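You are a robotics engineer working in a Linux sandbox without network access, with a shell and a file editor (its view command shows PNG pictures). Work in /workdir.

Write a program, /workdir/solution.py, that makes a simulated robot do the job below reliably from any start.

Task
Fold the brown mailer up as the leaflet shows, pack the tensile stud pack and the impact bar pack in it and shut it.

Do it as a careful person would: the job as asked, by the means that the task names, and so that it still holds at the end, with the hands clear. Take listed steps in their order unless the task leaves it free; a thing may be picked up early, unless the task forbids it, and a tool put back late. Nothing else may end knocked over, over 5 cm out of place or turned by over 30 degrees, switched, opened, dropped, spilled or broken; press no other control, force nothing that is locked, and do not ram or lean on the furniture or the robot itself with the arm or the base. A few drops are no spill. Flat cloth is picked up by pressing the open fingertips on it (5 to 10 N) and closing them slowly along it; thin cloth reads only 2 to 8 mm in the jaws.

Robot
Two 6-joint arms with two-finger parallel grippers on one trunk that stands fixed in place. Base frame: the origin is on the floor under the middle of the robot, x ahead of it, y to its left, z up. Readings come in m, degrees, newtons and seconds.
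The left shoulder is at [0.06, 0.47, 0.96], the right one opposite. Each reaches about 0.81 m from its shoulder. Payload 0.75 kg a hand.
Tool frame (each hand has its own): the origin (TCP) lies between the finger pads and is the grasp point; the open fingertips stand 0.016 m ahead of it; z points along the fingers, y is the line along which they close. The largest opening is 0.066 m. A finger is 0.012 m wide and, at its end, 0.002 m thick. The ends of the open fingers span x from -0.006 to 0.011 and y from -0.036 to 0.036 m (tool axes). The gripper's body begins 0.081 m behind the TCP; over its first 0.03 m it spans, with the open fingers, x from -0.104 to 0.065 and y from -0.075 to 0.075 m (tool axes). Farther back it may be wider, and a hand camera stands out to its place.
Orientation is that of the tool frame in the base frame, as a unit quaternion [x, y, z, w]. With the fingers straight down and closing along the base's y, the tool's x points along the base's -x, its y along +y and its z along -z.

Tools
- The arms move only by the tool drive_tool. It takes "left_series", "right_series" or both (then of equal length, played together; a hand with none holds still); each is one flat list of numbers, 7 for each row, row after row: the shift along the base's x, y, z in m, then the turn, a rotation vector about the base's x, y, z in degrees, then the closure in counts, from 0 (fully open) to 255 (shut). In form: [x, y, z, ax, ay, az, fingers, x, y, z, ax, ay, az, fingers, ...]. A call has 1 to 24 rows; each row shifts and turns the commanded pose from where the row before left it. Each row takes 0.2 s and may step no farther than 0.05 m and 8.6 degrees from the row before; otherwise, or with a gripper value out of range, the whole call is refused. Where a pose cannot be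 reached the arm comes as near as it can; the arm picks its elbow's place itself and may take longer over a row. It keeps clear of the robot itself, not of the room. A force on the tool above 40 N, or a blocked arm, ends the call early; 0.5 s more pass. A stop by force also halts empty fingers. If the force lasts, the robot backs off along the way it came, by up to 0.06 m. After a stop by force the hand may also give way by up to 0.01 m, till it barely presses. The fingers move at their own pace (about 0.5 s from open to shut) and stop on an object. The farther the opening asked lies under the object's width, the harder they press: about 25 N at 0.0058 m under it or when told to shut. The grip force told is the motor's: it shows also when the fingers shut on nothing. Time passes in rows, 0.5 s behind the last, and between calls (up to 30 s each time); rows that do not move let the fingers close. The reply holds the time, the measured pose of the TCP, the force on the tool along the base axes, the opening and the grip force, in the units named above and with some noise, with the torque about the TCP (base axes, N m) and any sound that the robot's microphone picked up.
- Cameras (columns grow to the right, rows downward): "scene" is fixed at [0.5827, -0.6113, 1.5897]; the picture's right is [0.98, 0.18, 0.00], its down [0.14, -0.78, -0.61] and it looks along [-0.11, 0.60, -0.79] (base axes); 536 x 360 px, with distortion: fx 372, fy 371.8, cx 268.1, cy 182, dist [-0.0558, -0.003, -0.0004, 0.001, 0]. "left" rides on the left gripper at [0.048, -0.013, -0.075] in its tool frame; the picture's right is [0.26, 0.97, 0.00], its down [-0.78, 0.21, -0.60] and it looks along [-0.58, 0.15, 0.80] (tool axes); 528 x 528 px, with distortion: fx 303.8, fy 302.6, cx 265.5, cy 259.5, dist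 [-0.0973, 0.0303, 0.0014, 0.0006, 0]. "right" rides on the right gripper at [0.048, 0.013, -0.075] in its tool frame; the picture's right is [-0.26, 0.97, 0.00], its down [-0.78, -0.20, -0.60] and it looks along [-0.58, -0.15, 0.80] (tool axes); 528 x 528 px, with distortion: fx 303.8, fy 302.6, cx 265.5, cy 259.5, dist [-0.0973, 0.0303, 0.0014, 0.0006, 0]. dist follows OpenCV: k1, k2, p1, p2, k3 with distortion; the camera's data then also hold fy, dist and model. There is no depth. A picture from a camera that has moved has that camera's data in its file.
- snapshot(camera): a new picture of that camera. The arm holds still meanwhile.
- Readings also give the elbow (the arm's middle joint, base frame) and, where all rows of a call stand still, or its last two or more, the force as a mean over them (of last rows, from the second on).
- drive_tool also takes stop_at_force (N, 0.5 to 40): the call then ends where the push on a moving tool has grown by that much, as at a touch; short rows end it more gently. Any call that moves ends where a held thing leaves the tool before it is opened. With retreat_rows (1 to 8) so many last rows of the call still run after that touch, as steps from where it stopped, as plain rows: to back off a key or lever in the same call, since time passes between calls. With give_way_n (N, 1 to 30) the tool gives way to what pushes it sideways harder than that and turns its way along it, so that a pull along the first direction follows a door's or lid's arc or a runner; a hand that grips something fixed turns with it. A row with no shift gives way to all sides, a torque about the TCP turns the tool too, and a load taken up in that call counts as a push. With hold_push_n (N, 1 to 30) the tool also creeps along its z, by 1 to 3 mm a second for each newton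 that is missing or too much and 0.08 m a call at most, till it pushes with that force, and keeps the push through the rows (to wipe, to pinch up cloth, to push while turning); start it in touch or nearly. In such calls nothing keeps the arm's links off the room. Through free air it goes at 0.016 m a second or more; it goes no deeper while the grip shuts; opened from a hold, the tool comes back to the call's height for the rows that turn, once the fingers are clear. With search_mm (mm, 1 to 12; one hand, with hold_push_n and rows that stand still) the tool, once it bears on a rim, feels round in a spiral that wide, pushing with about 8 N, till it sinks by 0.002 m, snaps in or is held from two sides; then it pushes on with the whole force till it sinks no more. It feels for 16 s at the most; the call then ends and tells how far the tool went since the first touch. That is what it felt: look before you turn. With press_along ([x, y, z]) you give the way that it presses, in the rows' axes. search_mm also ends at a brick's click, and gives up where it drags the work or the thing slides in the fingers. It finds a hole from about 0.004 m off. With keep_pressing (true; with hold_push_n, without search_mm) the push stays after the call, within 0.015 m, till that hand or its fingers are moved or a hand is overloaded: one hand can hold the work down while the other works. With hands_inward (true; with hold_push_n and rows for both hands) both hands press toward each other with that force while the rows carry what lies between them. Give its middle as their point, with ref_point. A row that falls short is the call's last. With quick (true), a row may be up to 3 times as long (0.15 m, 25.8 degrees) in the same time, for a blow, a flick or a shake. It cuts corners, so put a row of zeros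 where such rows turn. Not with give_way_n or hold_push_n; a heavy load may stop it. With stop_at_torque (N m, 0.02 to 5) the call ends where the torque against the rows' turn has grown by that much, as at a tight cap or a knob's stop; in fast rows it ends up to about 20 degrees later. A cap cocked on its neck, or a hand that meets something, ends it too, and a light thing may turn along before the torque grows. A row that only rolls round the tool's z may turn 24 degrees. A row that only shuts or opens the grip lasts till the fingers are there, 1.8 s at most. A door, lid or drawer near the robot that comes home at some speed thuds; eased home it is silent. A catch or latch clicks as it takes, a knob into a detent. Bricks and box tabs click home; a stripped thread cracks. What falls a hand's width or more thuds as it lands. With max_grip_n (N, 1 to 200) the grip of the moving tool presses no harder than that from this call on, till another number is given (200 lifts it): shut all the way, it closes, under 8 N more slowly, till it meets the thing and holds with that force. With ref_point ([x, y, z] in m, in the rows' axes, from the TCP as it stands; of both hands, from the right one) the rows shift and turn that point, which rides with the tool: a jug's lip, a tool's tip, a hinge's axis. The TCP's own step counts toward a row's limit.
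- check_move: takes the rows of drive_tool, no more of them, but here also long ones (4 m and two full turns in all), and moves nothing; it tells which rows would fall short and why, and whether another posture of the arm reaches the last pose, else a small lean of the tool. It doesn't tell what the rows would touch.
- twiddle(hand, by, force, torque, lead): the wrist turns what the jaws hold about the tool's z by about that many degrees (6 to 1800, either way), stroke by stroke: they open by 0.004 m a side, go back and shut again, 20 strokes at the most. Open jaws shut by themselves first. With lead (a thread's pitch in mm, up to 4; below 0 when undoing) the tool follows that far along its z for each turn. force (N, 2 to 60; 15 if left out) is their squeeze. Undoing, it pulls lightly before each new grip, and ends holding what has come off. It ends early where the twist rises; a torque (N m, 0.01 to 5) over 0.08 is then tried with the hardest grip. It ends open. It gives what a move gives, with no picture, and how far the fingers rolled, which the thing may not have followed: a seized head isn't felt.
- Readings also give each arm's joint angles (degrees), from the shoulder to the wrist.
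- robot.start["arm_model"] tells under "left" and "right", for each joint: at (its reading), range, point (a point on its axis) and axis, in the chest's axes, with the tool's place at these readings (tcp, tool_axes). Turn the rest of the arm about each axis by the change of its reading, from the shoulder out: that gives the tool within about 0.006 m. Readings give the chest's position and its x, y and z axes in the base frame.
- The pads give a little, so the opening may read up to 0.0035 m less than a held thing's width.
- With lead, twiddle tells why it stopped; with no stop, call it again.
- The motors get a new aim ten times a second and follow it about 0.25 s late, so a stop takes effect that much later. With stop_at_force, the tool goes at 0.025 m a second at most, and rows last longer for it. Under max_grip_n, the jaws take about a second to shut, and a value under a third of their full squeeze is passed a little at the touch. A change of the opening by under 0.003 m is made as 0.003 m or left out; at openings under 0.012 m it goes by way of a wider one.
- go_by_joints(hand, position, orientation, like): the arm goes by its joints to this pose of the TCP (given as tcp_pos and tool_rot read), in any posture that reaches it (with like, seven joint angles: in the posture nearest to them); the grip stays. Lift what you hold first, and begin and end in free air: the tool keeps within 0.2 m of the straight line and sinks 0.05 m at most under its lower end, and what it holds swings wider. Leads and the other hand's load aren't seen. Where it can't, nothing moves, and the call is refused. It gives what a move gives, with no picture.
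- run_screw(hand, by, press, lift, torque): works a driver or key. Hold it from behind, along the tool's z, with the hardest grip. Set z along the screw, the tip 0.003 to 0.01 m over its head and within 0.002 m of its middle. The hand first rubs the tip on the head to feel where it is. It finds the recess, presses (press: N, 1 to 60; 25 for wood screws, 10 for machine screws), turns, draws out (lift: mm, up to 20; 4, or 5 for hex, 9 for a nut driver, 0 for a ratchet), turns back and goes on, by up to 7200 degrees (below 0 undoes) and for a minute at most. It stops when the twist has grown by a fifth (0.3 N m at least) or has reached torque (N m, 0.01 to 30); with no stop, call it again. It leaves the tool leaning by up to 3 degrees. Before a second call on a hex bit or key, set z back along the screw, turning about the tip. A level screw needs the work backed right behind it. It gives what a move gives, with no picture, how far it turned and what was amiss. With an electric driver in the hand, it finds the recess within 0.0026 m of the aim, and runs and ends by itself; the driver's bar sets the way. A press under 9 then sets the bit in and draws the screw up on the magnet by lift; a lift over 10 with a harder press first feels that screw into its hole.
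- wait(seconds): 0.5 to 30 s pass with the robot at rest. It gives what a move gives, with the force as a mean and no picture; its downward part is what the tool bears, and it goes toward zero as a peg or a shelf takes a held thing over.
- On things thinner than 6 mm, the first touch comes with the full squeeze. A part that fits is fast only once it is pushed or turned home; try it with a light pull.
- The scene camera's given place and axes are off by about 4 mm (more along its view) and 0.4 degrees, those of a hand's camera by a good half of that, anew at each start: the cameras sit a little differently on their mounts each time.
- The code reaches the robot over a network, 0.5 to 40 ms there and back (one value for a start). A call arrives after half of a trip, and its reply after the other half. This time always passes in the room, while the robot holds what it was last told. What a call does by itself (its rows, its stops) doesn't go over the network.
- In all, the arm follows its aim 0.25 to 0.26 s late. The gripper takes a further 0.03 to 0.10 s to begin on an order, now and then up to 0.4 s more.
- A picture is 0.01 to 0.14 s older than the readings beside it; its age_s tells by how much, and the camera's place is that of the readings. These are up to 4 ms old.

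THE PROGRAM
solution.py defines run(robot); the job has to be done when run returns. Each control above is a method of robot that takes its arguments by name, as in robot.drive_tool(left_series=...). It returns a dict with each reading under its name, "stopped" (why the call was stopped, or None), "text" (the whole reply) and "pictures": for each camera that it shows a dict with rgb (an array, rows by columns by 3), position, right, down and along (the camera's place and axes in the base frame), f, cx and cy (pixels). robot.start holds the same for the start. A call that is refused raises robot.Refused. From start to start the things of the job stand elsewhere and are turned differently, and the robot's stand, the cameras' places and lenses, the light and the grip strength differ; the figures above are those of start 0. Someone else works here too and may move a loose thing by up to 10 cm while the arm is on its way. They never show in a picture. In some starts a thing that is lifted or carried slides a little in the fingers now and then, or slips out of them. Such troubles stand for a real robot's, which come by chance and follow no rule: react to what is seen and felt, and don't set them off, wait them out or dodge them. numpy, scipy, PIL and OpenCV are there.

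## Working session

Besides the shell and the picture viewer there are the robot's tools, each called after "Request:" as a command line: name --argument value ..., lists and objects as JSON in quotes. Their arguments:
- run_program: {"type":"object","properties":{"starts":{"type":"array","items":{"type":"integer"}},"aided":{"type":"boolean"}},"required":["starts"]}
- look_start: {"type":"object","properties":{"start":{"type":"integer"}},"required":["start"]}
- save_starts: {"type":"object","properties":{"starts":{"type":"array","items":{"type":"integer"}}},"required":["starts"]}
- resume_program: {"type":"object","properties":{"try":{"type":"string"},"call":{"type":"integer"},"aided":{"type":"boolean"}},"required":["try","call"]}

Start 0 reads:
time: 0.0
left_tcp_pos: [0.3268, 0.1352, 1.0183]
left_tool_rot: [0.002, 1.0, 0.008, -0.007]
left_contact_force: [-0.9, 0.3, -0.5]
left_ft_torque: [0.0, -0.04, 0.01]
left_grip_width: 0.0659
left_grip_force: 0.1
left_joint angles: [51.4, 14.5, 0.0, 78.8, 0.1, 87.9, 51.2]
left_elbow: [0.143, 0.366, 1.2362]
right_tcp_pos: [0.3175, -0.1552, 1.0604]
right_tool_rot: [-0.002, 1.0, -0.008, -0.007]
right_contact_force: [-0.4, 0.5, -0.1]
right_ft_torque: [0.01, -0.01, -0.01]
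right_grip_width: 0.0659
right_grip_force: 0.0
right_joint angles: [50.7, 10.2, 0.0, 76.9, 0.1, 94.2, 50.4]
right_elbow: [0.1311, -0.384, 1.245]
chest position: [0.0001, 0.0001, 0.9599]
chest axes: [[1.0, -0.0002, 0.0], [0.0002, 1.0, 0.0], [0.0, 0.0, 1.0]]
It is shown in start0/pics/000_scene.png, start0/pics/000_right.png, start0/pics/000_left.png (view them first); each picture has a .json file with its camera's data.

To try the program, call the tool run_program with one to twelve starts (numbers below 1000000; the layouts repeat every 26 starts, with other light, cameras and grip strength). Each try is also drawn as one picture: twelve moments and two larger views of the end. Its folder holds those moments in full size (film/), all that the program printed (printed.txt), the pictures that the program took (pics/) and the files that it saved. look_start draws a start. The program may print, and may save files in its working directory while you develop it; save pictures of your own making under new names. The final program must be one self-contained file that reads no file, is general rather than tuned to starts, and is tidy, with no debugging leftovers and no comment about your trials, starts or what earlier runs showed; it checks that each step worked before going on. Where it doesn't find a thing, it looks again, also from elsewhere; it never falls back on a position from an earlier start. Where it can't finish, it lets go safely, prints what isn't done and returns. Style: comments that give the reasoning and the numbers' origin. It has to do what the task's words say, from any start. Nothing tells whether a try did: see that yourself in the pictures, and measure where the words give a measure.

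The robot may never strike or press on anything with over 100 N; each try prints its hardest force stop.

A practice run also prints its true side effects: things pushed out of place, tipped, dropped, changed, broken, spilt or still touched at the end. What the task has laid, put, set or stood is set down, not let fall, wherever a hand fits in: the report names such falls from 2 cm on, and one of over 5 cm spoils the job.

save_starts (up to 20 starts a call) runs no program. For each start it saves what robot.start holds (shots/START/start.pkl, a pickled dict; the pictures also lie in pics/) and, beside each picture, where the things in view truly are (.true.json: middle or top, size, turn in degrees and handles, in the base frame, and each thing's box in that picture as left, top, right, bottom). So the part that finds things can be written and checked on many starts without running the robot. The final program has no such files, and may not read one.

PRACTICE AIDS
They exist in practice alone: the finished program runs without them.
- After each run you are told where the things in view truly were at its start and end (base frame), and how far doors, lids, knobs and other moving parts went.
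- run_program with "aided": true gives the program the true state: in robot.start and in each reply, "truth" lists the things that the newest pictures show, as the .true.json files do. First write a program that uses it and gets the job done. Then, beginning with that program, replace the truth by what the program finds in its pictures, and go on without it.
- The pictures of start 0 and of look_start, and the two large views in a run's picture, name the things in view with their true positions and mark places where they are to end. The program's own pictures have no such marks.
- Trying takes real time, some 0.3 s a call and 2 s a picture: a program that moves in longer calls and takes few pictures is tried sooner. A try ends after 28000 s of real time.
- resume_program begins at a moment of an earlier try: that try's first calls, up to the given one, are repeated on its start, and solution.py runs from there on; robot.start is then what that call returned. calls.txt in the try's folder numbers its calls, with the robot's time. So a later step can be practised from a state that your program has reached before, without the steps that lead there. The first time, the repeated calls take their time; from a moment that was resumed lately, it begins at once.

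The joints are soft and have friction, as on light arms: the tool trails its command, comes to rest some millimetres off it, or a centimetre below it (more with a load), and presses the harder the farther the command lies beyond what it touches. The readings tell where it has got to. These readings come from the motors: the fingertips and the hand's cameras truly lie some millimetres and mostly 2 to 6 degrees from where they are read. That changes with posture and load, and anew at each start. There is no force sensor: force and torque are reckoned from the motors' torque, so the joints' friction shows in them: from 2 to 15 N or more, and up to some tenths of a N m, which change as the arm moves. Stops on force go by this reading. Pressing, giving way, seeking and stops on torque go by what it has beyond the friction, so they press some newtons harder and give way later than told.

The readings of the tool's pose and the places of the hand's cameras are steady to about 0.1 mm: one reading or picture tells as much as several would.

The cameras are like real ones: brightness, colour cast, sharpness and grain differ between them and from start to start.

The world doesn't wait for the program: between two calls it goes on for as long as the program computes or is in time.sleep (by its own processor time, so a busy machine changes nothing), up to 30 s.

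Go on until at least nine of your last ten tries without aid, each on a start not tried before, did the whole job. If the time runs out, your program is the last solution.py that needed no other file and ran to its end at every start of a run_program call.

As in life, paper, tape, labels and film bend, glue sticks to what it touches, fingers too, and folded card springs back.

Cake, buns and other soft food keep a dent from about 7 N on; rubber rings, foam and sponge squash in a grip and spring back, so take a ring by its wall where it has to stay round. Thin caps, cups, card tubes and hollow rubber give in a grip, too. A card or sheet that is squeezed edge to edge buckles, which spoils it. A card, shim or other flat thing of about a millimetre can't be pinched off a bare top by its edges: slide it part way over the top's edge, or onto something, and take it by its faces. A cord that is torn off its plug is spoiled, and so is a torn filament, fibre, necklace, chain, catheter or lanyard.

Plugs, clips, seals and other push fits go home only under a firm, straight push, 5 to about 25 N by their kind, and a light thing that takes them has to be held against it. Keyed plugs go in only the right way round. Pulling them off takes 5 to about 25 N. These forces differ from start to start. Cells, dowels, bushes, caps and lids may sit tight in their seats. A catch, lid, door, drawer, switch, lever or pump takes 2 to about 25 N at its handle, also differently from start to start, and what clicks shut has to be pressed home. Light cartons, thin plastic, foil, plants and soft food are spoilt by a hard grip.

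```bash
cd /workdir; ls -laR . | head -50; cat start0/pics/*.json; nproc; free -g; python3 -V; pip list 2>/dev/null
```

```text
.:
total 16
drwxr-xr-x  4 agent agent 4096 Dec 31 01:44 .
drwxr-xr-x 22 root  root  4096 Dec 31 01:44 ..
drwxr-xr-x  2 agent agent 4096 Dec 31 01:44 pics
drwxr-xr-x  3 agent agent 4096 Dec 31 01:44 start0

./pics:
total 8
drwxr-xr-x 2 agent agent 4096 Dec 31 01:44 .
drwxr-xr-x 4 agent agent 4096 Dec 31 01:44 ..

./start0:
total 12
drwxr-xr-x 3 agent agent 4096 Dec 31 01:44 .
drwxr-xr-x 4 agent agent 4096 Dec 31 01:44 ..
drwxr-xr-x 2 agent agent 4096 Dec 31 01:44 pics

./start0/pics:
total 1152
drwxr-xr-x 2 agent agent   4096 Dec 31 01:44 .
drwxr-xr-x 3 agent agent   4096 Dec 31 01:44 ..
-rw-r--r-- 1 agent agent    274 Jan  1  1970 000_left.json
-rw-r--r-- 1 agent agent 393870 Jan  1  1970 000_left.png
-rw-r--r-- 1 agent agent    276 Jan  1  1970 000_right.json
-rw-r--r-- 1 agent agent 438627 Jan  1  1970 000_right.png
-rw-r--r-- 1 agent agent    274 Jan  1  1970 000_scene.json
-rw-r--r-- 1 agent agent 318814 Jan  1  1970 000_scene.png
{"position": [0.2794, 0.1222, 1.0937], "right": [-0.254, 0.967, 0.0171], "down": [0.7837, 0.1954, 0.5897], "along": [0.5668, 0.1632, -0.8075], "f": 303.8, "cx": 265.5, "cy": 259.5, "fy": 302.6, "dist": [-0.0973, 0.0303, 0.0014, 0.0006, 0], "model": "radial", "age_s": 0.022}{"position": [0.2711, -0.1417, 1.1359], "right": [0.251, 0.9678, -0.0203], "down": [0.7845, -0.1911, 0.5899], "along": [0.567, -0.164, -0.8072], "f": 303.8, "cx": 265.5, "cy": 259.5, "fy": 302.6, "dist": [-0.0973, 0.0303, 0.0014, 0.0006, 0], "model": "radial", "age_s": 0.044}{"position": [0.5827, -0.6113, 1.5897], "right": [0.9839, 0.179, 0.0], "down": [0.1415, -0.7779, -0.6122], "along": [-0.1096, 0.6023, -0.7907], "f": 372.0, "cx": 268.1, "cy":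 182.0, "fy": 371.8, "dist": [-0.0558, -0.003, -0.0004, 0.001, 0], "model": "radial", "age_s": 0.04}2
               total        used        free      shared  buff/cache   available
Mem:               3           0           3           0           0           3
Swap:              0           0           0
Python 3.13.15
```

View /workdir/start0/pics/000_scene.png

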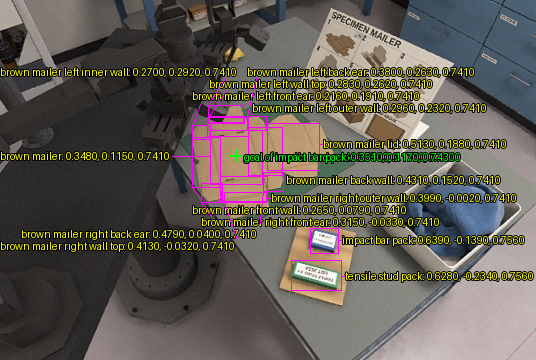

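View /workdir/start0/pics/000_right.png

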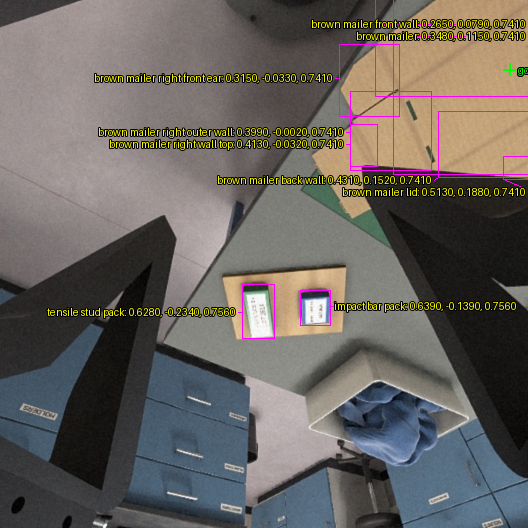

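View /workdir/start0/pics/000_left.png

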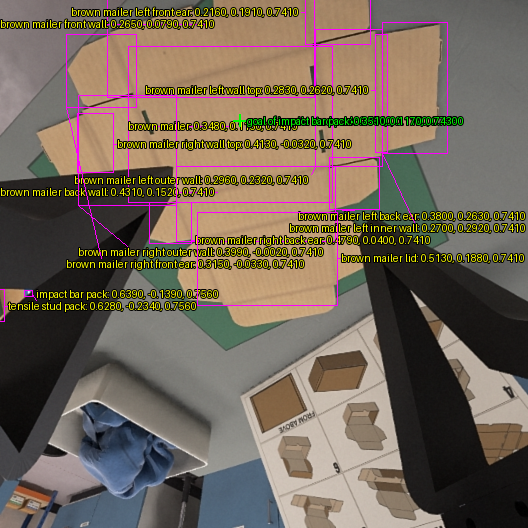

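Request:
save_starts --starts '[0,1,2,3,4,5,6,7,8,9,10,11,12,13,14,15,16,17,18,19]'

```text
shots/0: start.pkl, pics/000_scene.true.json, pics/000_right.true.json, pics/000_left.true.json
shots/1: start.pkl, pics/000_scene.true.json, pics/000_right.true.json, pics/000_left.true.json
shots/2: start.pkl, pics/000_scene.true.json, pics/000_right.true.json, pics/000_left.true.json
shots/3: start.pkl, pics/000_scene.true.json, pics/000_right.true.json, pics/000_left.true.json
shots/4: start.pkl, pics/000_scene.true.json, pics/000_right.true.json, pics/000_left.true.json
shots/5: start.pkl, pics/000_scene.true.json, pics/000_right.true.json, pics/000_left.true.json
shots/6: start.pkl, pics/000_scene.true.json, pics/000_right.true.json, pics/000_left.true.json
shots/7: start.pkl, pics/000_scene.true.json, pics/000_right.true.json, pics/000_left.true.json
shots/8: start.pkl, pics/000_scene.true.json, pics/000_right.true.json, pics/000_left.true.json
shots/9: start.pkl, pics/000_scene.true.json, pics/000_right.true.json, pics/000_left.true.json
shots/10: start.pkl, pics/000_scene.true.json, pics/000_right.true.json, pics/000_left.true.json
shots/11: start.pkl, pics/000_scene.true.json, pics/000_right.true.json, pics/000_left.true.json
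shots/12: start.pkl, pics/000_scene.true.json, pics/000_right.true.json, pics/000_left.true.json
shots/13: start.pkl, pics/000_scene.true.json, pics/000_right.true.json, pics/000_left.true.json
shots/14: start.pkl, pics/000_scene.true.json, pics/000_right.true.json, pics/000_left.true.json
shots/15: start.pkl, pics/000_scene.true.json, pics/000_right.true.json, pics/000_left.true.json
shots/16: start.pkl, pics/000_scene.true.json, pics/000_right.true.json, pics/000_left.true.json
shots/17: start.pkl, pics/000_scene.true.json, pics/000_right.true.json, pics/000_left.true.json
shots/18: start.pkl, pics/000_scene.true.json, pics/000_right.true.json, pics/000_left.true.json
shots/19: start.pkl, pics/000_scene.true.json, pics/000_right.true.json, pics/000_left.true.json
```

```bash
cd /workdir; ls -R shots | head -40; cat shots/0/pics/*scene*.true.json; python3 -c "
import numpy, scipy, cv2, PIL; print(numpy.__version__, scipy.__version__, cv2.__version__, PIL.__version__)
import matplotlib"; which gcc g++ clang
```

```text
shots:
0
1
10
11
12
13
14
15
16
17
18
19
2
3
4
5
6
7
8
9

shots/0:
pics
start.pkl

shots/0/pics:
000_left.json
000_left.png
000_left.true.json
000_right.json
000_right.png
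000_right.true.json
000_scene.json
000_scene.png
000_scene.true.json

shots/1:
pics
start.pkl
{"time_s": 0.0, "things": [{"name": "brown mailer", "centre": [0.348, 0.115, 0.741], "size": [0.196, 0.123, 0.003], "yaw": -66.0, "tilt": 0, "foot_top_z": [0.74, 0.743], "box": [210, 130, 262, 184]}, {"name": "tensile stud pack", "centre": [0.628, -0.234, 0.756], "size": [0.11, 0.042, 0.017], "yaw": 173.0, "tilt": 0, "foot_top_z": [0.748, 0.765], "box": [291, 260, 341, 290]}, {"name": "brown mailer inside", "top": [0.351, 0.117, 0.743], "size": [0.152, 0.096], "yaw": -66.0}, {"name": "impact bar pack", "centre": [0.639, -0.139, 0.756], "size": [0.062, 0.048, 0.017], "yaw": 173.0, "tilt": 0, "foot_top_z": [0.748, 0.765], "box": [310, 228, 338, 253]}, {"name": "brown mailer front wall", "centre": [0.265, 0.079, 0.741], "moves": "turns", "axis": [-0.4, 0.91, 0.0], "pivot": [0.291, 0.09, 0.741], "now": 0.0, "shut_open": [90.0, 0.0], "box": [192, 137, 220, 187]}, {"name": "brown mailer left outer wall", "centre": [0.296, 0.232, 0.741], "moves": "turns", "axis": [0.91, 0.4, 0.0], "pivot": [0.308, 0.205, 0.741], "now": 0.0, "shut_open": [90.0, 0.0], "box": [207, 117, 248, 136]}, {"name": "brown mailer back wall", "centre": [0.431, 0.152, 0.741], "moves": "turns", "axis": [0.4, -0.91, 0.0], "pivot": [0.404, 0.14, 0.741], "now": -0.0, "shut_open": [90.0, 0.0], "box": [248, 127, 282, 175]}, {"name": "brown mailer left front ear", "centre": [0.216, 0.191, 0.741], "handles": [[0.211, 0.213, 0.741]], "moves": "turns", "axis": [0.91, 0.4, 0.0], "pivot": [0.225, 0.165, 0.741], "now": -0.0, "shut_open": [90.0, 0.0], "box": [192, 125, 210, 139]}, {"name": "brown mailer left wall top", "centre": [0.283, 0.262, 0.741], "moves": "turns", "axis": [0.91, 0.4, 0.0], "pivot": [0.284, 0.259, 0.741], "now":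 0.0, "shut_open": [90.0, 0.0], "box": [209, 116, 244, 123]}, {"name": "brown mailer left back ear", "centre": [0.38, 0.263, 0.741], "handles": [[0.368, 0.282, 0.741]], "moves": "turns", "axis": [0.91, 0.4, 0.0], "pivot": [0.393, 0.239, 0.741], "now": 0.0, "shut_open": [90.0, 0.0], "box": [247, 116, 266, 130]}, {"name": "brown mailer right outer wall", "centre": [0.399, -0.002, 0.741], "moves": "turns", "axis": [-0.91, -0.4, 0.0], "pivot": [0.387, 0.025, 0.741], "now": 0.0, "shut_open": [90.0, 0.0], "box": [220, 176, 267, 201]}, {"name": "brown mailer left inner wall", "centre": [0.27, 0.292, 0.741], "handles": [[0.261, 0.311, 0.741]], "moves": "turns", "axis": [0.91, 0.4, 0.0], "pivot": [0.281, 0.265, 0.741], "now": 0.0, "shut_open": [90.0, 0.0], "box": [208, 105, 243, 122]}, {"name": "brown mailer right front ear", "centre": [0.315, -0.033, 0.741], "handles": [[0.328, -0.051, 0.741]], "moves": "turns", "axis": [-0.91, -0.4, 0.0], "pivot": [0.302, -0.009, 0.741], "now": -0.0, "shut_open": [90.0, 0.0], "box": [201, 183, 222, 202]}, {"name": "brown mailer right back ear", "centre": [0.479, 0.04, 0.741], "handles": [[0.485, 0.018, 0.741]], "moves": "turns", "axis": [-0.91, -0.4, 0.0], "pivot": [0.47, 0.066, 0.741], "now": 0.0, "shut_open": [90.0, 0.0], "box": [263, 172, 283, 191]}, {"name": "brown mailer lid", "centre": [0.513, 0.188, 0.741], "moves": "turns", "axis": [0.4, -0.91, 0.0], "pivot": [0.458, 0.164, 0.741], "now": -0.0, "shut_open": [90.0, 0.0], "box": [267, 123, 319, 170]}, {"name": "brown mailer right wall top", "centre": [0.413, -0.032, 0.741], "moves": "turns", "axis": [-0.91, -0.4, 0.0], "pivot": [0.411, -0.029, 0.741], "now": 0.0, "shut_open": [90.0, 0.0], "box": [224, 192, 266, 202]}]}2.3.5 1.16.1 4.12.0 12.3.0Traceback (most recent call last):
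  File "<string>", line 3, in <module>
    import matplotlib
ModuleNotFoundError: No module named 'matplotlib'
which: no gcc in (/usr/local/sbin:/usr/local/bin:/usr/sbin:/usr/bin:/sbin:/bin)
which: no g++ in (/usr/local/sbin:/usr/local/bin:/usr/sbin:/usr/bin:/sbin:/bin)
which: no clang in (/usr/local/sbin:/usr/local/bin:/usr/sbin:/usr/bin:/sbin:/bin)
```

Request:
save_starts --starts '[20,21,22,23,24,25,26,27,28,29,30,31,32,33,34,35,36,37,38,39]'

```text
shots/20: start.pkl, pics/000_scene.true.json, pics/000_right.true.json, pics/000_left.true.json
shots/21: start.pkl, pics/000_scene.true.json, pics/000_right.true.json, pics/000_left.true.json
shots/22: start.pkl, pics/000_scene.true.json, pics/000_right.true.json, pics/000_left.true.json
shots/23: start.pkl, pics/000_scene.true.json, pics/000_right.true.json, pics/000_left.true.json
shots/24: start.pkl, pics/000_scene.true.json, pics/000_right.true.json, pics/000_left.true.json
shots/25: start.pkl, pics/000_scene.true.json, pics/000_right.true.json, pics/000_left.true.json
shots/26: start.pkl, pics/000_scene.true.json, pics/000_right.true.json, pics/000_left.true.json
shots/27: start.pkl, pics/000_scene.true.json, pics/000_right.true.json, pics/000_left.true.json
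shots/28: start.pkl, pics/000_scene.true.json, pics/000_right.true.json, pics/000_left.true.json
shots/29: start.pkl, pics/000_scene.true.json, pics/000_right.true.json, pics/000_left.true.json
shots/30: start.pkl, pics/000_scene.true.json, pics/000_right.true.json, pics/000_left.true.json
shots/31: start.pkl, pics/000_scene.true.json, pics/000_right.true.json, pics/000_left.true.json
shots/32: start.pkl, pics/000_scene.true.json, pics/000_right.true.json, pics/000_left.true.json
shots/33: start.pkl, pics/000_scene.true.json, pics/000_right.true.json, pics/000_left.true.json
shots/34: start.pkl, pics/000_scene.true.json, pics/000_right.true.json, pics/000_left.true.json
shots/35: start.pkl, pics/000_scene.true.json, pics/000_right.true.json, pics/000_left.true.json
shots/36: start.pkl, pics/000_scene.true.json, pics/000_right.true.json, pics/000_left.true.json
shots/37: start.pkl, pics/000_scene.true.json, pics/000_right.true.json, pics/000_left.true.json
shots/38: start.pkl, pics/000_scene.true.json, pics/000_right.true.json, pics/000_left.true.json
shots/39: start.pkl, pics/000_scene.true.json, pics/000_right.true.json, pics/000_left.true.json
```

```bash
cd /workdir; mkdir -p view; cat > mont.py <<'E'
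import sys, cv2, numpy as np
def mont(ims, cols, scale=1.0):
    h=max(i.shape[0] for i in ims); w=max(i.shape[1] for i in ims)
    rows=(len(ims)+cols-1)//cols
    out=np.zeros((rows*h,cols*w,3),np.uint8)
    for k,i in enumerate(ims):
        out[k//cols*h:k//cols*h+i.shape[0],k%cols*w:k%cols*w+i.shape[1]]=i
    if scale!=1: out=cv2.resize(out,None,fx=scale,fy=scale,interpolation=cv2.INTER_AREA if scale<1 else cv2.INTER_CUBIC)
    return out
if __name__=='__main__':
    out=sys.argv[1]; cols=int(sys.argv[2]); sc=float(sys.argv[3])
    ims=[]
    for f in sys.argv[4:]:
        i=cv2.imread(f); cv2.putText(i,f[-32:],(3,14),0,0.45,(0,255,255),1); ims.append(i)
    cv2.imwrite(out,mont(ims,cols,sc))
E
python3 mont.py view/a.png 3 1 shots/{0,1,2,3,4,5,6,7,8,9,10,11}/pics/000_scene.png
python3 - <<'E'
import pickle, json
s=pickle.load(open('/workdir/shots/0/start.pkl','rb'))
for k,v in s.items():
    if k!='pictures': print(k, v)
print({k:{a:(b if a!='rgb' else b.shape) for a,b in v.items()} for k,v in s['pictures'].items()})
for t in json.load(open('/workdir/shots/0/pics/000_left.true.json'))['things']: print(t)
E
```

```text
stopped None
text time: 0.0
left_tcp_pos: [0.3268, 0.1352, 1.0183]
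left_tool_rot: [0.002, 1.0, 0.008, -0.007]
left_contact_force: [-0.9, 0.3, -0.5]
left_ft_torque: [0.0, -0.04, 0.01]
left_grip_width: 0.0659
left_grip_force: 0.1
left_joint angles: [51.4, 14.5, 0.0, 78.8, 0.1, 87.9, 51.2]
left_elbow: [0.143, 0.366, 1.2362]
right_tcp_pos: [0.3175, -0.1552, 1.0604]
right_tool_rot: [-0.002, 1.0, -0.008, -0.007]
right_contact_force: [-0.4, 0.5, -0.1]
right_ft_torque: [0.01, -0.01, -0.01]
right_grip_width: 0.0659
right_grip_force: 0.0
right_joint angles: [50.7, 10.2, 0.0, 76.9, 0.1, 94.2, 50.4]
right_elbow: [0.1311, -0.384, 1.245]
chest position: [0.0001, 0.0001, 0.9599]
chest axes: [[1.0, -0.0002, 0.0], [0.0002, 1.0, 0.0], [0.0, 0.0, 1.0]]
time 0.0
left_tcp_pos [0.3268, 0.1352, 1.0183]
left_tool_rot [0.002, 1.0, 0.008, -0.007]
left_contact_force [-0.9, 0.3, -0.5]
left_ft_torque [0.0, -0.04, 0.01]
left_grip_width 0.0659
left_grip_force 0.1
left_joint angles [51.4, 14.5, 0.0, 78.8, 0.1, 87.9, 51.2]
left_elbow [0.143, 0.366, 1.2362]
right_tcp_pos [0.3175, -0.1552, 1.0604]
right_tool_rot [-0.002, 1.0, -0.008, -0.007]
right_contact_force [-0.4, 0.5, -0.1]
right_ft_torque [0.01, -0.01, -0.01]
right_grip_width 0.0659
right_grip_force 0.0
right_joint angles [50.7, 10.2, 0.0, 76.9, 0.1, 94.2, 50.4]
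right_elbow [0.1311, -0.384, 1.245]
chest position [0.0001, 0.0001, 0.9599]
chest axes [[1.0, -0.0002, 0.0], [0.0002, 1.0, 0.0], [0.0, 0.0, 1.0]]
arm_model {'left': {'at': [51.42, 14.5, 0.0, 78.82, 0.08, 87.88, 51.21], 'range': [[-175.0, 175.0], [-104.0, 70.0], [0.0, 0.0], [2.0, 178.0], [-175.0, 175.0], [-105.0, 126.0], [-175.0, 175.0]], 'point': [[0.06, 0.47, -0.048], [0.06, 0.47, 0.0], [0.06, 0.47, 0.0], [0.1428, 0.3662, 0.2755], [0.2673, 0.2101, 0.264], [0.3295, 0.1321, 0.2582], [0.3281, 0.1337, 0.1534]], 'axis': [[0.0, 0.0, -1.0], [0.7818, 0.6236, 0.0], [0.0, 0.0, 0.0], [0.7818, 0.6236, 0.0], [-0.6225, 0.7804, 0.0579], [0.7817, 0.6236, -0.0014], [0.0141, -0.0155, 0.9998]], 'slides': [False, False, False, False, False, False, False], 'tcp': [0.3268, 0.1352, 0.0585], 'tool_axes': [[-0.9999, 0.0027, 0.0134], [0.0029, 0.9999, 0.0154], [-0.0133, 0.0155, -0.9998]]}, 'right': {'at': [50.69, 10.18, 0.0, 76.88, 0.07, 94.19, 50.41], 'range': [[-175.0, 175.0], [-104.0, 70.0], [0.0, 0.0], [2.0, 178.0], [-175.0, 175.0], [-105.0, 126.0], [-175.0, 175.0]], 'point': [[0.06, -0.47, -0.0481], [0.06, -0.47, 0.0], [0.06, -0.47, 0.0], [0.1307, -0.3836, 0.2848], [0.2573, -0.2291, 0.295], [0.3205, -0.1518, 0.3001], [0.319, -0.1535, 0.1954]], 'axis': [[0.0, 0.0, 1.0], [-0.7737, 0.6335, 0.0], [0.0, 0.0, 0.0], [-0.7737, 0.6335, 0.0], [0.6327, 0.7727, 0.0513], [-0.7737, 0.6335, 0.0012], [-0.0148, -0.0162, -0.9998]], 'slides': [False, False, False, False, False, False, False], 'tcp': [0.3176, -0.1551, 0.1004], 'tool_axes': [[-0.9999, -0.004, 0.0141], [-0.0042, 0.9999, -0.0162], [-0.014, -0.0162, -0.9998]]}}
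{'scene': {'position': array([ 0.5827, -0.6113,  1.5897]), 'right': array([0.9839, 0.179 , 0.    ]), 'down': array([ 0.1415, -0.7779, -0.6122]), 'along': array([-0.1096,  0.6023, -0.7907]), 'f': 372.0, 'cx': 268.1, 'cy': 182.0, 'fy': 371.8, 'dist': array([-0.0558, -0.003 , -0.0004,  0.001 ,  0.    ]), 'model': 'radial', 'age_s': 0.04, 'rgb': (360, 536, 3)}, 'right': {'position': array([ 0.2711, -0.1417,  1.1359]), 'right': array([ 0.251 ,  0.9678, -0.0203]), 'down': array([ 0.7845, -0.1911,  0.5899]), 'along': array([ 0.567 , -0.164 , -0.8072]), 'f': 303.8, 'cx': 265.5, 'cy': 259.5, 'fy': 302.6, 'dist': array([-0.0973,  0.0303,  0.0014,  0.0006,  0.    ]), 'model': 'radial', 'age_s': 0.044, 'rgb': (528, 528, 3)}, 'left': {'position': array([0.2794, 0.1222, 1.0937]), 'right': array([-0.254 ,  0.967 ,  0.0171]), 'down': array([0.7837, 0.1954, 0.5897]), 'along': array([ 0.5668,  0.1632, -0.8075]), 'f': 303.8, 'cx': 265.5, 'cy': 259.5, 'fy': 302.6, 'dist': array([-0.0973,  0.0303,  0.0014,  0.0006,  0.    ]), 'model': 'radial', 'age_s': 0.022, 'rgb': (528, 528, 3)}}
{'name': 'brown mailer', 'centre': [0.348, 0.115, 0.741], 'size': [0.196, 0.123, 0.003], 'yaw': -66.0, 'tilt': 0, 'foot_top_z': [0.74, 0.743], 'box': [128, 46, 332, 202]}
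{'name': 'tensile stud pack', 'centre': [0.628, -0.234, 0.756], 'size': [0.11, 0.042, 0.017], 'yaw': 173.0, 'tilt': 0, 'foot_top_z': [0.748, 0.765], 'box': [-7, 289, 4, 321]}
{'name': 'brown mailer inside', 'top': [0.351, 0.117, 0.743], 'size': [0.152, 0.096], 'yaw': -66.0}
{'name': 'impact bar pack', 'centre': [0.639, -0.139, 0.756], 'size': [0.062, 0.048, 0.017], 'yaw': 173.0, 'tilt': 0, 'foot_top_z': [0.748, 0.765], 'box': [24, 290, 32, 296]}
{'name': 'brown mailer front wall', 'centre': [0.265, 0.079, 0.741], 'moves': 'turns', 'axis': [-0.4, 0.91, 0.0], 'pivot': [0.291, 0.09, 0.741], 'now': 0.0, 'shut_open': [90.0, 0.0], 'box': [107, -11, 314, 97]}
{'name': 'brown mailer left outer wall', 'centre': [0.296, 0.232, 0.741], 'moves': 'turns', 'axis': [0.91, 0.4, 0.0], 'pivot': [0.308, 0.205, 0.741], 'now': 0.0, 'shut_open': [90.0, 0.0], 'box': [315, 29, 382, 166]}
{'name': 'brown mailer back wall', 'centre': [0.431, 0.152, 0.741], 'moves': 'turns', 'axis': [0.4, -0.91, 0.0], 'pivot': [0.404, 0.14, 0.741], 'now': -0.0, 'shut_open': [90.0, 0.0], 'box': [176, 166, 335, 241]}
{'name': 'brown mailer left front ear', 'centre': [0.216, 0.191, 0.741], 'handles': [[0.211, 0.213, 0.741]], 'moves': 'turns', 'axis': [0.91, 0.4, 0.0], 'pivot': [0.225, 0.165, 0.741], 'now': -0.0, 'shut_open': [90.0, 0.0], 'box': [305, -11, 370, 44]}
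{'name': 'brown mailer left wall top', 'centre': [0.283, 0.262, 0.741], 'moves': 'turns', 'axis': [0.91, 0.4, 0.0], 'pivot': [0.284, 0.259, 0.741], 'now': 0.0, 'shut_open': [90.0, 0.0], 'box': [375, 34, 387, 152]}
{'name': 'brown mailer left back ear', 'centre': [0.38, 0.263, 0.741], 'handles': [[0.368, 0.282, 0.741]], 'moves': 'turns', 'axis': [0.91, 0.4, 0.0], 'pivot': [0.393, 0.239, 0.741], 'now': 0.0, 'shut_open': [90.0, 0.0], 'box': [329, 157, 379, 209]}
{'name': 'brown mailer right outer wall', 'centre': [0.399, -0.002, 0.741], 'moves': 'turns', 'axis': [-0.91, -0.4, 0.0], 'pivot': [0.387, 0.025, 0.741], 'now': 0.0, 'shut_open': [90.0, 0.0], 'box': [78, 95, 176, 205]}
{'name': 'brown mailer left inner wall', 'centre': [0.27, 0.292, 0.741], 'handles': [[0.261, 0.311, 0.741]], 'moves': 'turns', 'axis': [0.91, 0.4, 0.0], 'pivot': [0.281, 0.265, 0.741], 'now': 0.0, 'shut_open': [90.0, 0.0], 'box': [382, 22, 447, 153]}
{'name': 'brown mailer right front ear', 'centre': [0.315, -0.033, 0.741], 'handles': [[0.328, -0.051, 0.741]], 'moves': 'turns', 'axis': [-0.91, -0.4, 0.0], 'pivot': [0.302, -0.009, 0.741], 'now': -0.0, 'shut_open': [90.0, 0.0], 'box': [66, 34, 136, 107]}
{'name': 'brown mailer right back ear', 'centre': [0.479, 0.04, 0.741], 'handles': [[0.485, 0.018, 0.741]], 'moves': 'turns', 'axis': [-0.91, -0.4, 0.0], 'pivot': [0.47, 0.066, 0.741], 'now': 0.0, 'shut_open': [90.0, 0.0], 'box': [149, 202, 191, 243]}
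{'name': 'brown mailer lid', 'centre': [0.513, 0.188, 0.741], 'moves': 'turns', 'axis': [0.4, -0.91, 0.0], 'pivot': [0.458, 0.164, 0.741], 'now': -0.0, 'shut_open': [90.0, 0.0], 'box': [197, 212, 337, 305]}
{'name': 'brown mailer right wall top', 'centre': [0.413, -0.032, 0.741], 'moves': 'turns', 'axis': [-0.91, -0.4, 0.0], 'pivot': [0.411, -0.029, 0.741], 'now': 0.0, 'shut_open': [90.0, 0.0], 'box': [77, 113, 113, 172]}
```

View /workdir/view/a.png

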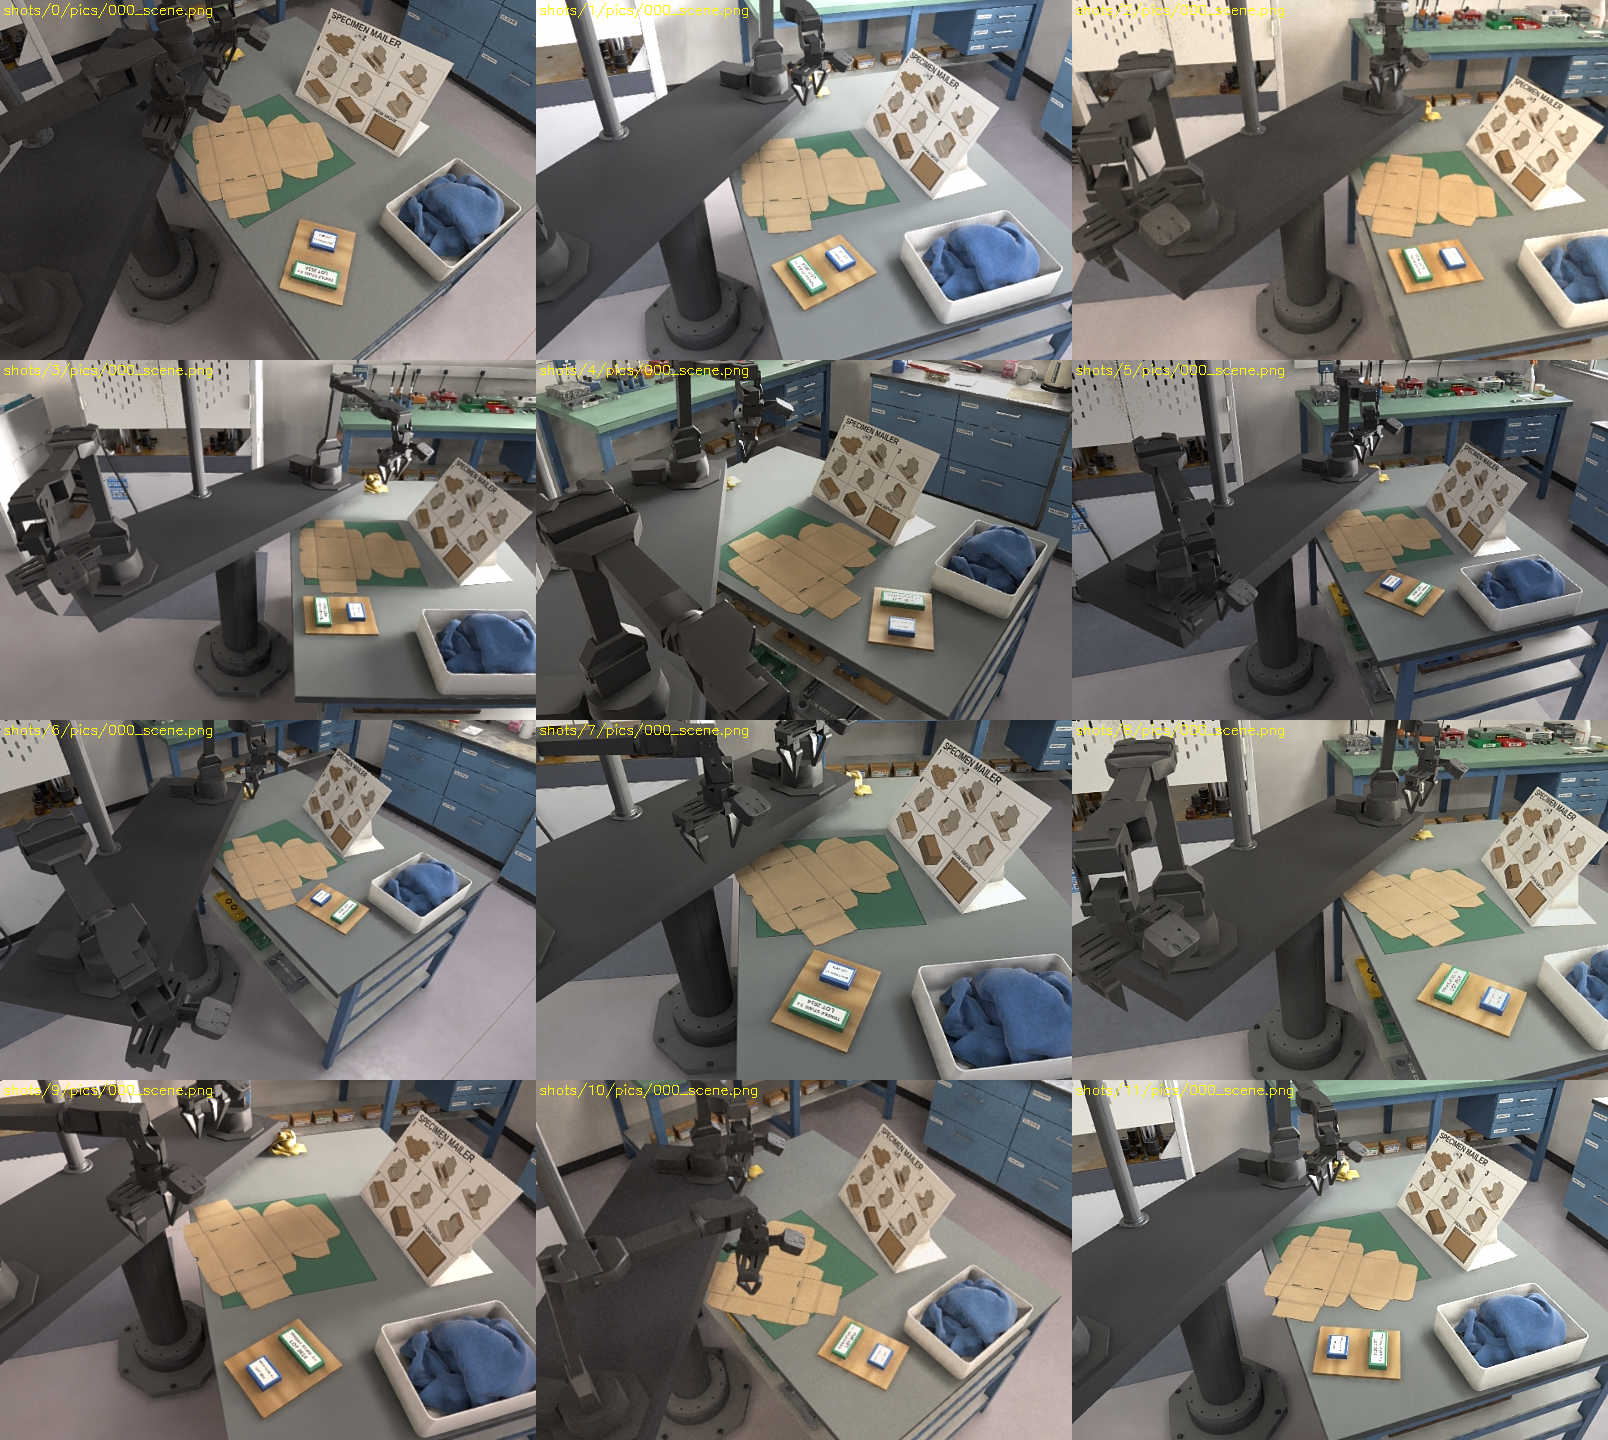

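```bash
cd /workdir; python3 mont.py view/a.png 4 0.85 shots/{12,13,14,15,16,17,18,19,20,21,22,23,24,25,26,27}/pics/000_scene.png
python3 - <<'E'
import pickle, json
for i in range(40):
    s=pickle.load(open(f'/workdir/shots/{i}/start.pkl','rb'))
    T={}
    for c in ['scene','left','right']:
        for t in json.load(open(f'/workdir/shots/{i}/pics/000_{c}.true.json'))['things']: T[t['name']]=t
    m=T['brown mailer']; a=T['tensile stud pack']; b=T['impact bar pack']
    print(i,m['centre'],m['size'],m['yaw'],'|',a['centre'],a['size'],a['yaw'],'|',b['centre'],b['size'],b['yaw'],'|',s['left_tcp_pos'],s['right_tcp_pos'])
E
```

```text
0 [0.348, 0.115, 0.741] [0.196, 0.123, 0.003] -66.0 | [0.628, -0.234, 0.756] [0.11, 0.042, 0.017] 173.0 | [0.639, -0.139, 0.756] [0.062, 0.048, 0.017] 173.0 | [0.3268, 0.1352, 1.0183] [0.3175, -0.1552, 1.0604]
1 [0.301, 0.149, 0.741] [0.196, 0.123, 0.003] -55.0 | [0.538, -0.149, 0.756] [0.11, 0.042, 0.017] 150.0 | [0.586, -0.066, 0.756] [0.062, 0.048, 0.017] 150.0 | [0.3484, 0.2311, 0.9946] [0.3519, -0.6844, 1.0132]
2 [0.339, 0.1, 0.741] [0.196, 0.123, 0.003] -67.0 | [0.54, -0.181, 0.756] [0.11, 0.042, 0.017] 138.0 | [0.604, -0.11, 0.756] [0.062, 0.048, 0.017] 138.0 | [0.271, 0.1022, 1.0599] [0.3273, -0.7162, 1.0649]
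3 [0.346, 0.182, 0.741] [0.196, 0.123, 0.003] -46.0 | [0.524, -0.091, 0.756] [0.11, 0.042, 0.017] 135.0 | [0.591, -0.023, 0.756] [0.062, 0.048, 0.017] 135.0 | [0.4272, 0.3499, 1.0082] [0.37, -0.6595, 1.0604]
4 [0.371, 0.027, 0.741] [0.196, 0.123, 0.003] -53.0 | [0.647, -0.148, 0.756] [0.11, 0.042, 0.017] -17.0 | [0.62, -0.24, 0.756] [0.062, 0.048, 0.017] -17.0 | [0.2709, 0.1024, 1.0644] [0.2918, -0.7483, 1.0068]
5 [0.304, 0.164, 0.741] [0.196, 0.123, 0.003] -47.0 | [0.616, -0.078, 0.756] [0.11, 0.042, 0.017] -97.0 | [0.521, -0.067, 0.756] [0.062, 0.048, 0.017] -97.0 | [0.3103, 0.1708, 1.0604] [0.3622, -0.6676, 0.9809]
6 [0.348, 0.091, 0.741] [0.196, 0.123, 0.003] -61.0 | [0.665, -0.106, 0.756] [0.11, 0.042, 0.017] -123.0 | [0.584, -0.054, 0.756] [0.062, 0.048, 0.017] -123.0 | [0.3208, 0.1496, 1.0284] [0.3367, -0.7028, 1.0029]
7 [0.298, 0.138, 0.741] [0.196, 0.123, 0.003] -23.0 | [0.596, -0.137, 0.756] [0.11, 0.042, 0.017] -166.0 | [0.573, -0.044, 0.756] [0.062, 0.048, 0.017] -166.0 | [0.311, 0.1696, 1.0547] [0.337, -0.104, 0.9948]
8 [0.317, 0.075, 0.741] [0.196, 0.123, 0.003] -27.0 | [0.583, -0.206, 0.756] [0.11, 0.042, 0.017] 89.0 | [0.679, -0.208, 0.756] [0.062, 0.048, 0.017] 89.0 | [0.3307, 0.1248, 1.0268] [0.304, -0.7381, 1.0207]
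9 [0.37, 0.032, 0.741] [0.196, 0.123, 0.003] -33.0 | [0.682, -0.182, 0.756] [0.11, 0.042, 0.017] -24.0 | [0.644, -0.27, 0.756] [0.062, 0.048, 0.017] -24.0 | [0.2794, 0.0771, 1.0486] [0.4116, -0.2549, 1.0265]
10 [0.34, 0.02, 0.741] [0.196, 0.123, 0.003] -8.0 | [0.594, -0.153, 0.756] [0.11, 0.042, 0.017] 65.0 | [0.681, -0.193, 0.756] [0.062, 0.048, 0.017] 65.0 | [0.2782, 0.0816, 1.0738] [0.3676, -0.1983, 1.0196]
11 [0.355, 0.146, 0.741] [0.196, 0.123, 0.003] -78.0 | [0.649, -0.082, 0.756] [0.11, 0.042, 0.017] -69.0 | [0.559, -0.116, 0.756] [0.062, 0.048, 0.017] -69.0 | [0.3619, 0.2087, 0.9874] [0.3497, -0.6872, 1.0139]
12 [0.276, 0.062, 0.741] [0.196, 0.123, 0.003] -38.0 | [0.641, -0.17, 0.756] [0.11, 0.042, 0.017] -107.0 | [0.549, -0.141, 0.756] [0.062, 0.048, 0.017] -107.0 | [0.324, 0.141, 1.005] [0.3105, -0.7324, 1.0412]
13 [0.283, 0.095, 0.741] [0.196, 0.123, 0.003] -68.0 | [0.502, -0.128, 0.756] [0.11, 0.042, 0.017] 26.0 | [0.544, -0.214, 0.756] [0.062, 0.048, 0.017] 26.0 | [0.3246, 0.1404, 1.0359] [0.3127, -0.1651, 1.0609]
14 [0.352, 0.089, 0.741] [0.196, 0.123, 0.003] -40.0 | [0.612, -0.082, 0.756] [0.11, 0.042, 0.017] 30.0 | [0.661, -0.165, 0.756] [0.062, 0.048, 0.017] 30.0 | [0.3084, 0.1746, 1.0552] [0.3283, -0.7144, 1.0501]
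15 [0.338, 0.052, 0.741] [0.196, 0.123, 0.003] -27.0 | [0.546, -0.194, 0.756] [0.11, 0.042, 0.017] 70.0 | [0.636, -0.227, 0.756] [0.062, 0.048, 0.017] 70.0 | [0.2752, 0.091, 1.0675] [0.3569, -0.2168, 1.0216]
16 [0.27, 0.146, 0.741] [0.196, 0.123, 0.003] -34.0 | [0.482, -0.089, 0.756] [0.11, 0.042, 0.017] 135.0 | [0.55, -0.02, 0.756] [0.062, 0.048, 0.017] 135.0 | [0.4131, 0.2237, 1.0053] [0.2753, -0.0859, 1.0662]
17 [0.334, 0.153, 0.741] [0.196, 0.123, 0.003] -71.0 | [0.645, -0.115, 0.756] [0.11, 0.042, 0.017] -127.0 | [0.569, -0.056, 0.756] [0.062, 0.048, 0.017] -128.0 | [0.3656, 0.2031, 1.0387] [0.3541, -0.6797, 0.9725]
18 [0.246, 0.156, 0.741] [0.196, 0.123, 0.003] -45.0 | [0.561, -0.071, 0.756] [0.11, 0.042, 0.017] -127.0 | [0.484, -0.013, 0.756] [0.062, 0.048, 0.017] -127.0 | [0.3879, 0.2803, 1.0472] [0.3702, -0.6534, 0.9365]
19 [0.299, 0.062, 0.741] [0.196, 0.123, 0.003] -43.0 | [0.626, -0.254, 0.756] [0.11, 0.042, 0.017] -167.0 | [0.604, -0.16, 0.756] [0.062, 0.048, 0.017] -167.0 | [0.343, 0.0829, 0.9909] [0.3491, -0.23, 1.0481]
20 [0.328, 0.115, 0.741] [0.196, 0.123, 0.003] -16.0 | [0.526, -0.177, 0.756] [0.11, 0.042, 0.017] 137.0 | [0.591, -0.106, 0.756] [0.062, 0.048, 0.017] 137.0 | [0.3249, 0.1393, 1.054] [0.3728, -0.187, 0.9903]
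21 [0.369, 0.101, 0.741] [0.196, 0.123, 0.003] -62.0 | [0.674, -0.163, 0.756] [0.11, 0.042, 0.017] -142.0 | [0.615, -0.087, 0.756] [0.062, 0.048, 0.017] -142.0 | [0.3278, 0.1335, 1.0307] [0.3313, -0.7102, 1.0167]
22 [0.355, 0.045, 0.741] [0.196, 0.123, 0.003] -29.0 | [0.683, -0.151, 0.756] [0.11, 0.042, 0.017] -78.0 | [0.589, -0.17, 0.756] [0.062, 0.048, 0.017] -78.0 | [0.3222, 0.1449, 1.0123] [0.3052, -0.7369, 1.017]
23 [0.328, 0.038, 0.741] [0.196, 0.123, 0.003] -22.0 | [0.58, -0.146, 0.756] [0.11, 0.042, 0.017] 63.0 | [0.666, -0.189, 0.756] [0.062, 0.048, 0.017] 63.0 | [0.3439, 0.0788, 0.9917] [0.3012, -0.7408, 1.0363]
24 [0.301, 0.231, 0.741] [0.196, 0.123, 0.003] -28.0 | [0.555, 0.028, 0.756] [0.11, 0.042, 0.017] -26.0 | [0.512, -0.058, 0.756] [0.062, 0.048, 0.017] -26.0 | [0.3196, 0.2704, 1.0719] [0.3882, -0.6173, 0.933]
25 [0.38, 0.102, 0.741] [0.196, 0.123, 0.003] -56.0 | [0.572, -0.138, 0.756] [0.11, 0.042, 0.017] 135.0 | [0.64, -0.07, 0.756] [0.062, 0.048, 0.017] 135.0 | [0.2701, 0.1045, 1.0611] [0.3354, -0.7046, 1.0008]
26 [0.348, 0.115, 0.741] [0.196, 0.123, 0.003] -66.0 | [0.628, -0.234, 0.756] [0.11, 0.042, 0.017] 173.0 | [0.639, -0.139, 0.756] [0.062, 0.048, 0.017] 173.0 | [0.3309, 0.1248, 1.0252] [0.3215, -0.719, 0.9617]
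27 [0.301, 0.149, 0.741] [0.196, 0.123, 0.003] -55.0 | [0.538, -0.149, 0.756] [0.11, 0.042, 0.017] 150.0 | [0.586, -0.066, 0.756] [0.062, 0.048, 0.017] 150.0 | [0.4262, 0.2646, 0.9704] [0.3513, -0.6838, 0.9718]
28 [0.339, 0.1, 0.741] [0.196, 0.123, 0.003] -67.0 | [0.54, -0.181, 0.756] [0.11, 0.042, 0.017] 138.0 | [0.604, -0.11, 0.756] [0.062, 0.048, 0.017] 138.0 | [0.3331, 0.118, 0.993] [0.3258, -0.7148, 0.9879]
29 [0.346, 0.182, 0.741] [0.196, 0.123, 0.003] -46.0 | [0.524, -0.091, 0.756] [0.11, 0.042, 0.017] 135.0 | [0.591, -0.023, 0.756] [0.062, 0.048, 0.017] 135.0 | [0.3648, 0.2049, 1.051] [0.3683, -0.6583, 0.9703]
30 [0.371, 0.027, 0.741] [0.196, 0.123, 0.003] -53.0 | [0.647, -0.148, 0.756] [0.11, 0.042, 0.017] -17.0 | [0.62, -0.24, 0.756] [0.062, 0.048, 0.017] -17.0 | [0.3407, 0.0927, 1.0383] [0.3592, -0.2127, 0.9915]
31 [0.304, 0.164, 0.741] [0.196, 0.123, 0.003] -47.0 | [0.616, -0.078, 0.756] [0.11, 0.042, 0.017] -97.0 | [0.521, -0.067, 0.756] [0.062, 0.048, 0.017] -97.0 | [0.3963, 0.2802, 1.0254] [0.3482, -0.0494, 1.0092]
32 [0.348, 0.091, 0.741] [0.196, 0.123, 0.003] -61.0 | [0.665, -0.106, 0.756] [0.11, 0.042, 0.017] -123.0 | [0.584, -0.054, 0.756] [0.062, 0.048, 0.017] -123.0 | [0.3663, 0.2009, 1.0369] [0.3377, -0.7034, 1.0336]
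33 [0.298, 0.138, 0.741] [0.196, 0.123, 0.003] -23.0 | [0.596, -0.137, 0.756] [0.11, 0.042, 0.017] -166.0 | [0.573, -0.044, 0.756] [0.062, 0.048, 0.017] -166.0 | [0.3169, 0.1584, 1.0713] [0.3512, -0.6839, 0.9806]
34 [0.317, 0.075, 0.741] [0.196, 0.123, 0.003] -27.0 | [0.583, -0.206, 0.756] [0.11, 0.042, 0.017] 89.0 | [0.679, -0.208, 0.756] [0.062, 0.048, 0.017] 89.0 | [0.3438, 0.0788, 1.0133] [0.4442, -0.2775, 0.9814]
35 [0.37, 0.032, 0.741] [0.196, 0.123, 0.003] -33.0 | [0.682, -0.182, 0.756] [0.11, 0.042, 0.017] -24.0 | [0.644, -0.27, 0.756] [0.062, 0.048, 0.017] -24.0 | [0.3461, 0.0703, 1.0019] [0.2869, -0.7505, 0.9689]
36 [0.34, 0.02, 0.741] [0.196, 0.123, 0.003] -8.0 | [0.594, -0.153, 0.756] [0.11, 0.042, 0.017] 65.0 | [0.681, -0.193, 0.756] [0.062, 0.048, 0.017] 65.0 | [0.3359, 0.1099, 1.0082] [0.3478, -0.2317, 1.07]
37 [0.355, 0.146, 0.741] [0.196, 0.123, 0.003] -78.0 | [0.649, -0.082, 0.756] [0.11, 0.042, 0.017] -69.0 | [0.559, -0.116, 0.756] [0.062, 0.048, 0.017] -69.0 | [0.4068, 0.2579, 0.9723] [0.39, -0.1456, 0.9701]
38 [0.276, 0.062, 0.741] [0.196, 0.123, 0.003] -38.0 | [0.641, -0.17, 0.756] [0.11, 0.042, 0.017] -107.0 | [0.549, -0.141, 0.756] [0.062, 0.048, 0.017] -107.0 | [0.2707, 0.1025, 1.0604] [0.391, -0.2193, 1.0149]
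39 [0.283, 0.095, 0.741] [0.196, 0.123, 0.003] -68.0 | [0.502, -0.128, 0.756] [0.11, 0.042, 0.017] 26.0 | [0.544, -0.214, 0.756] [0.062, 0.048, 0.017] 26.0 | [0.2632, 0.1217, 1.0739] [0.3101, -0.1701, 1.0559]
```

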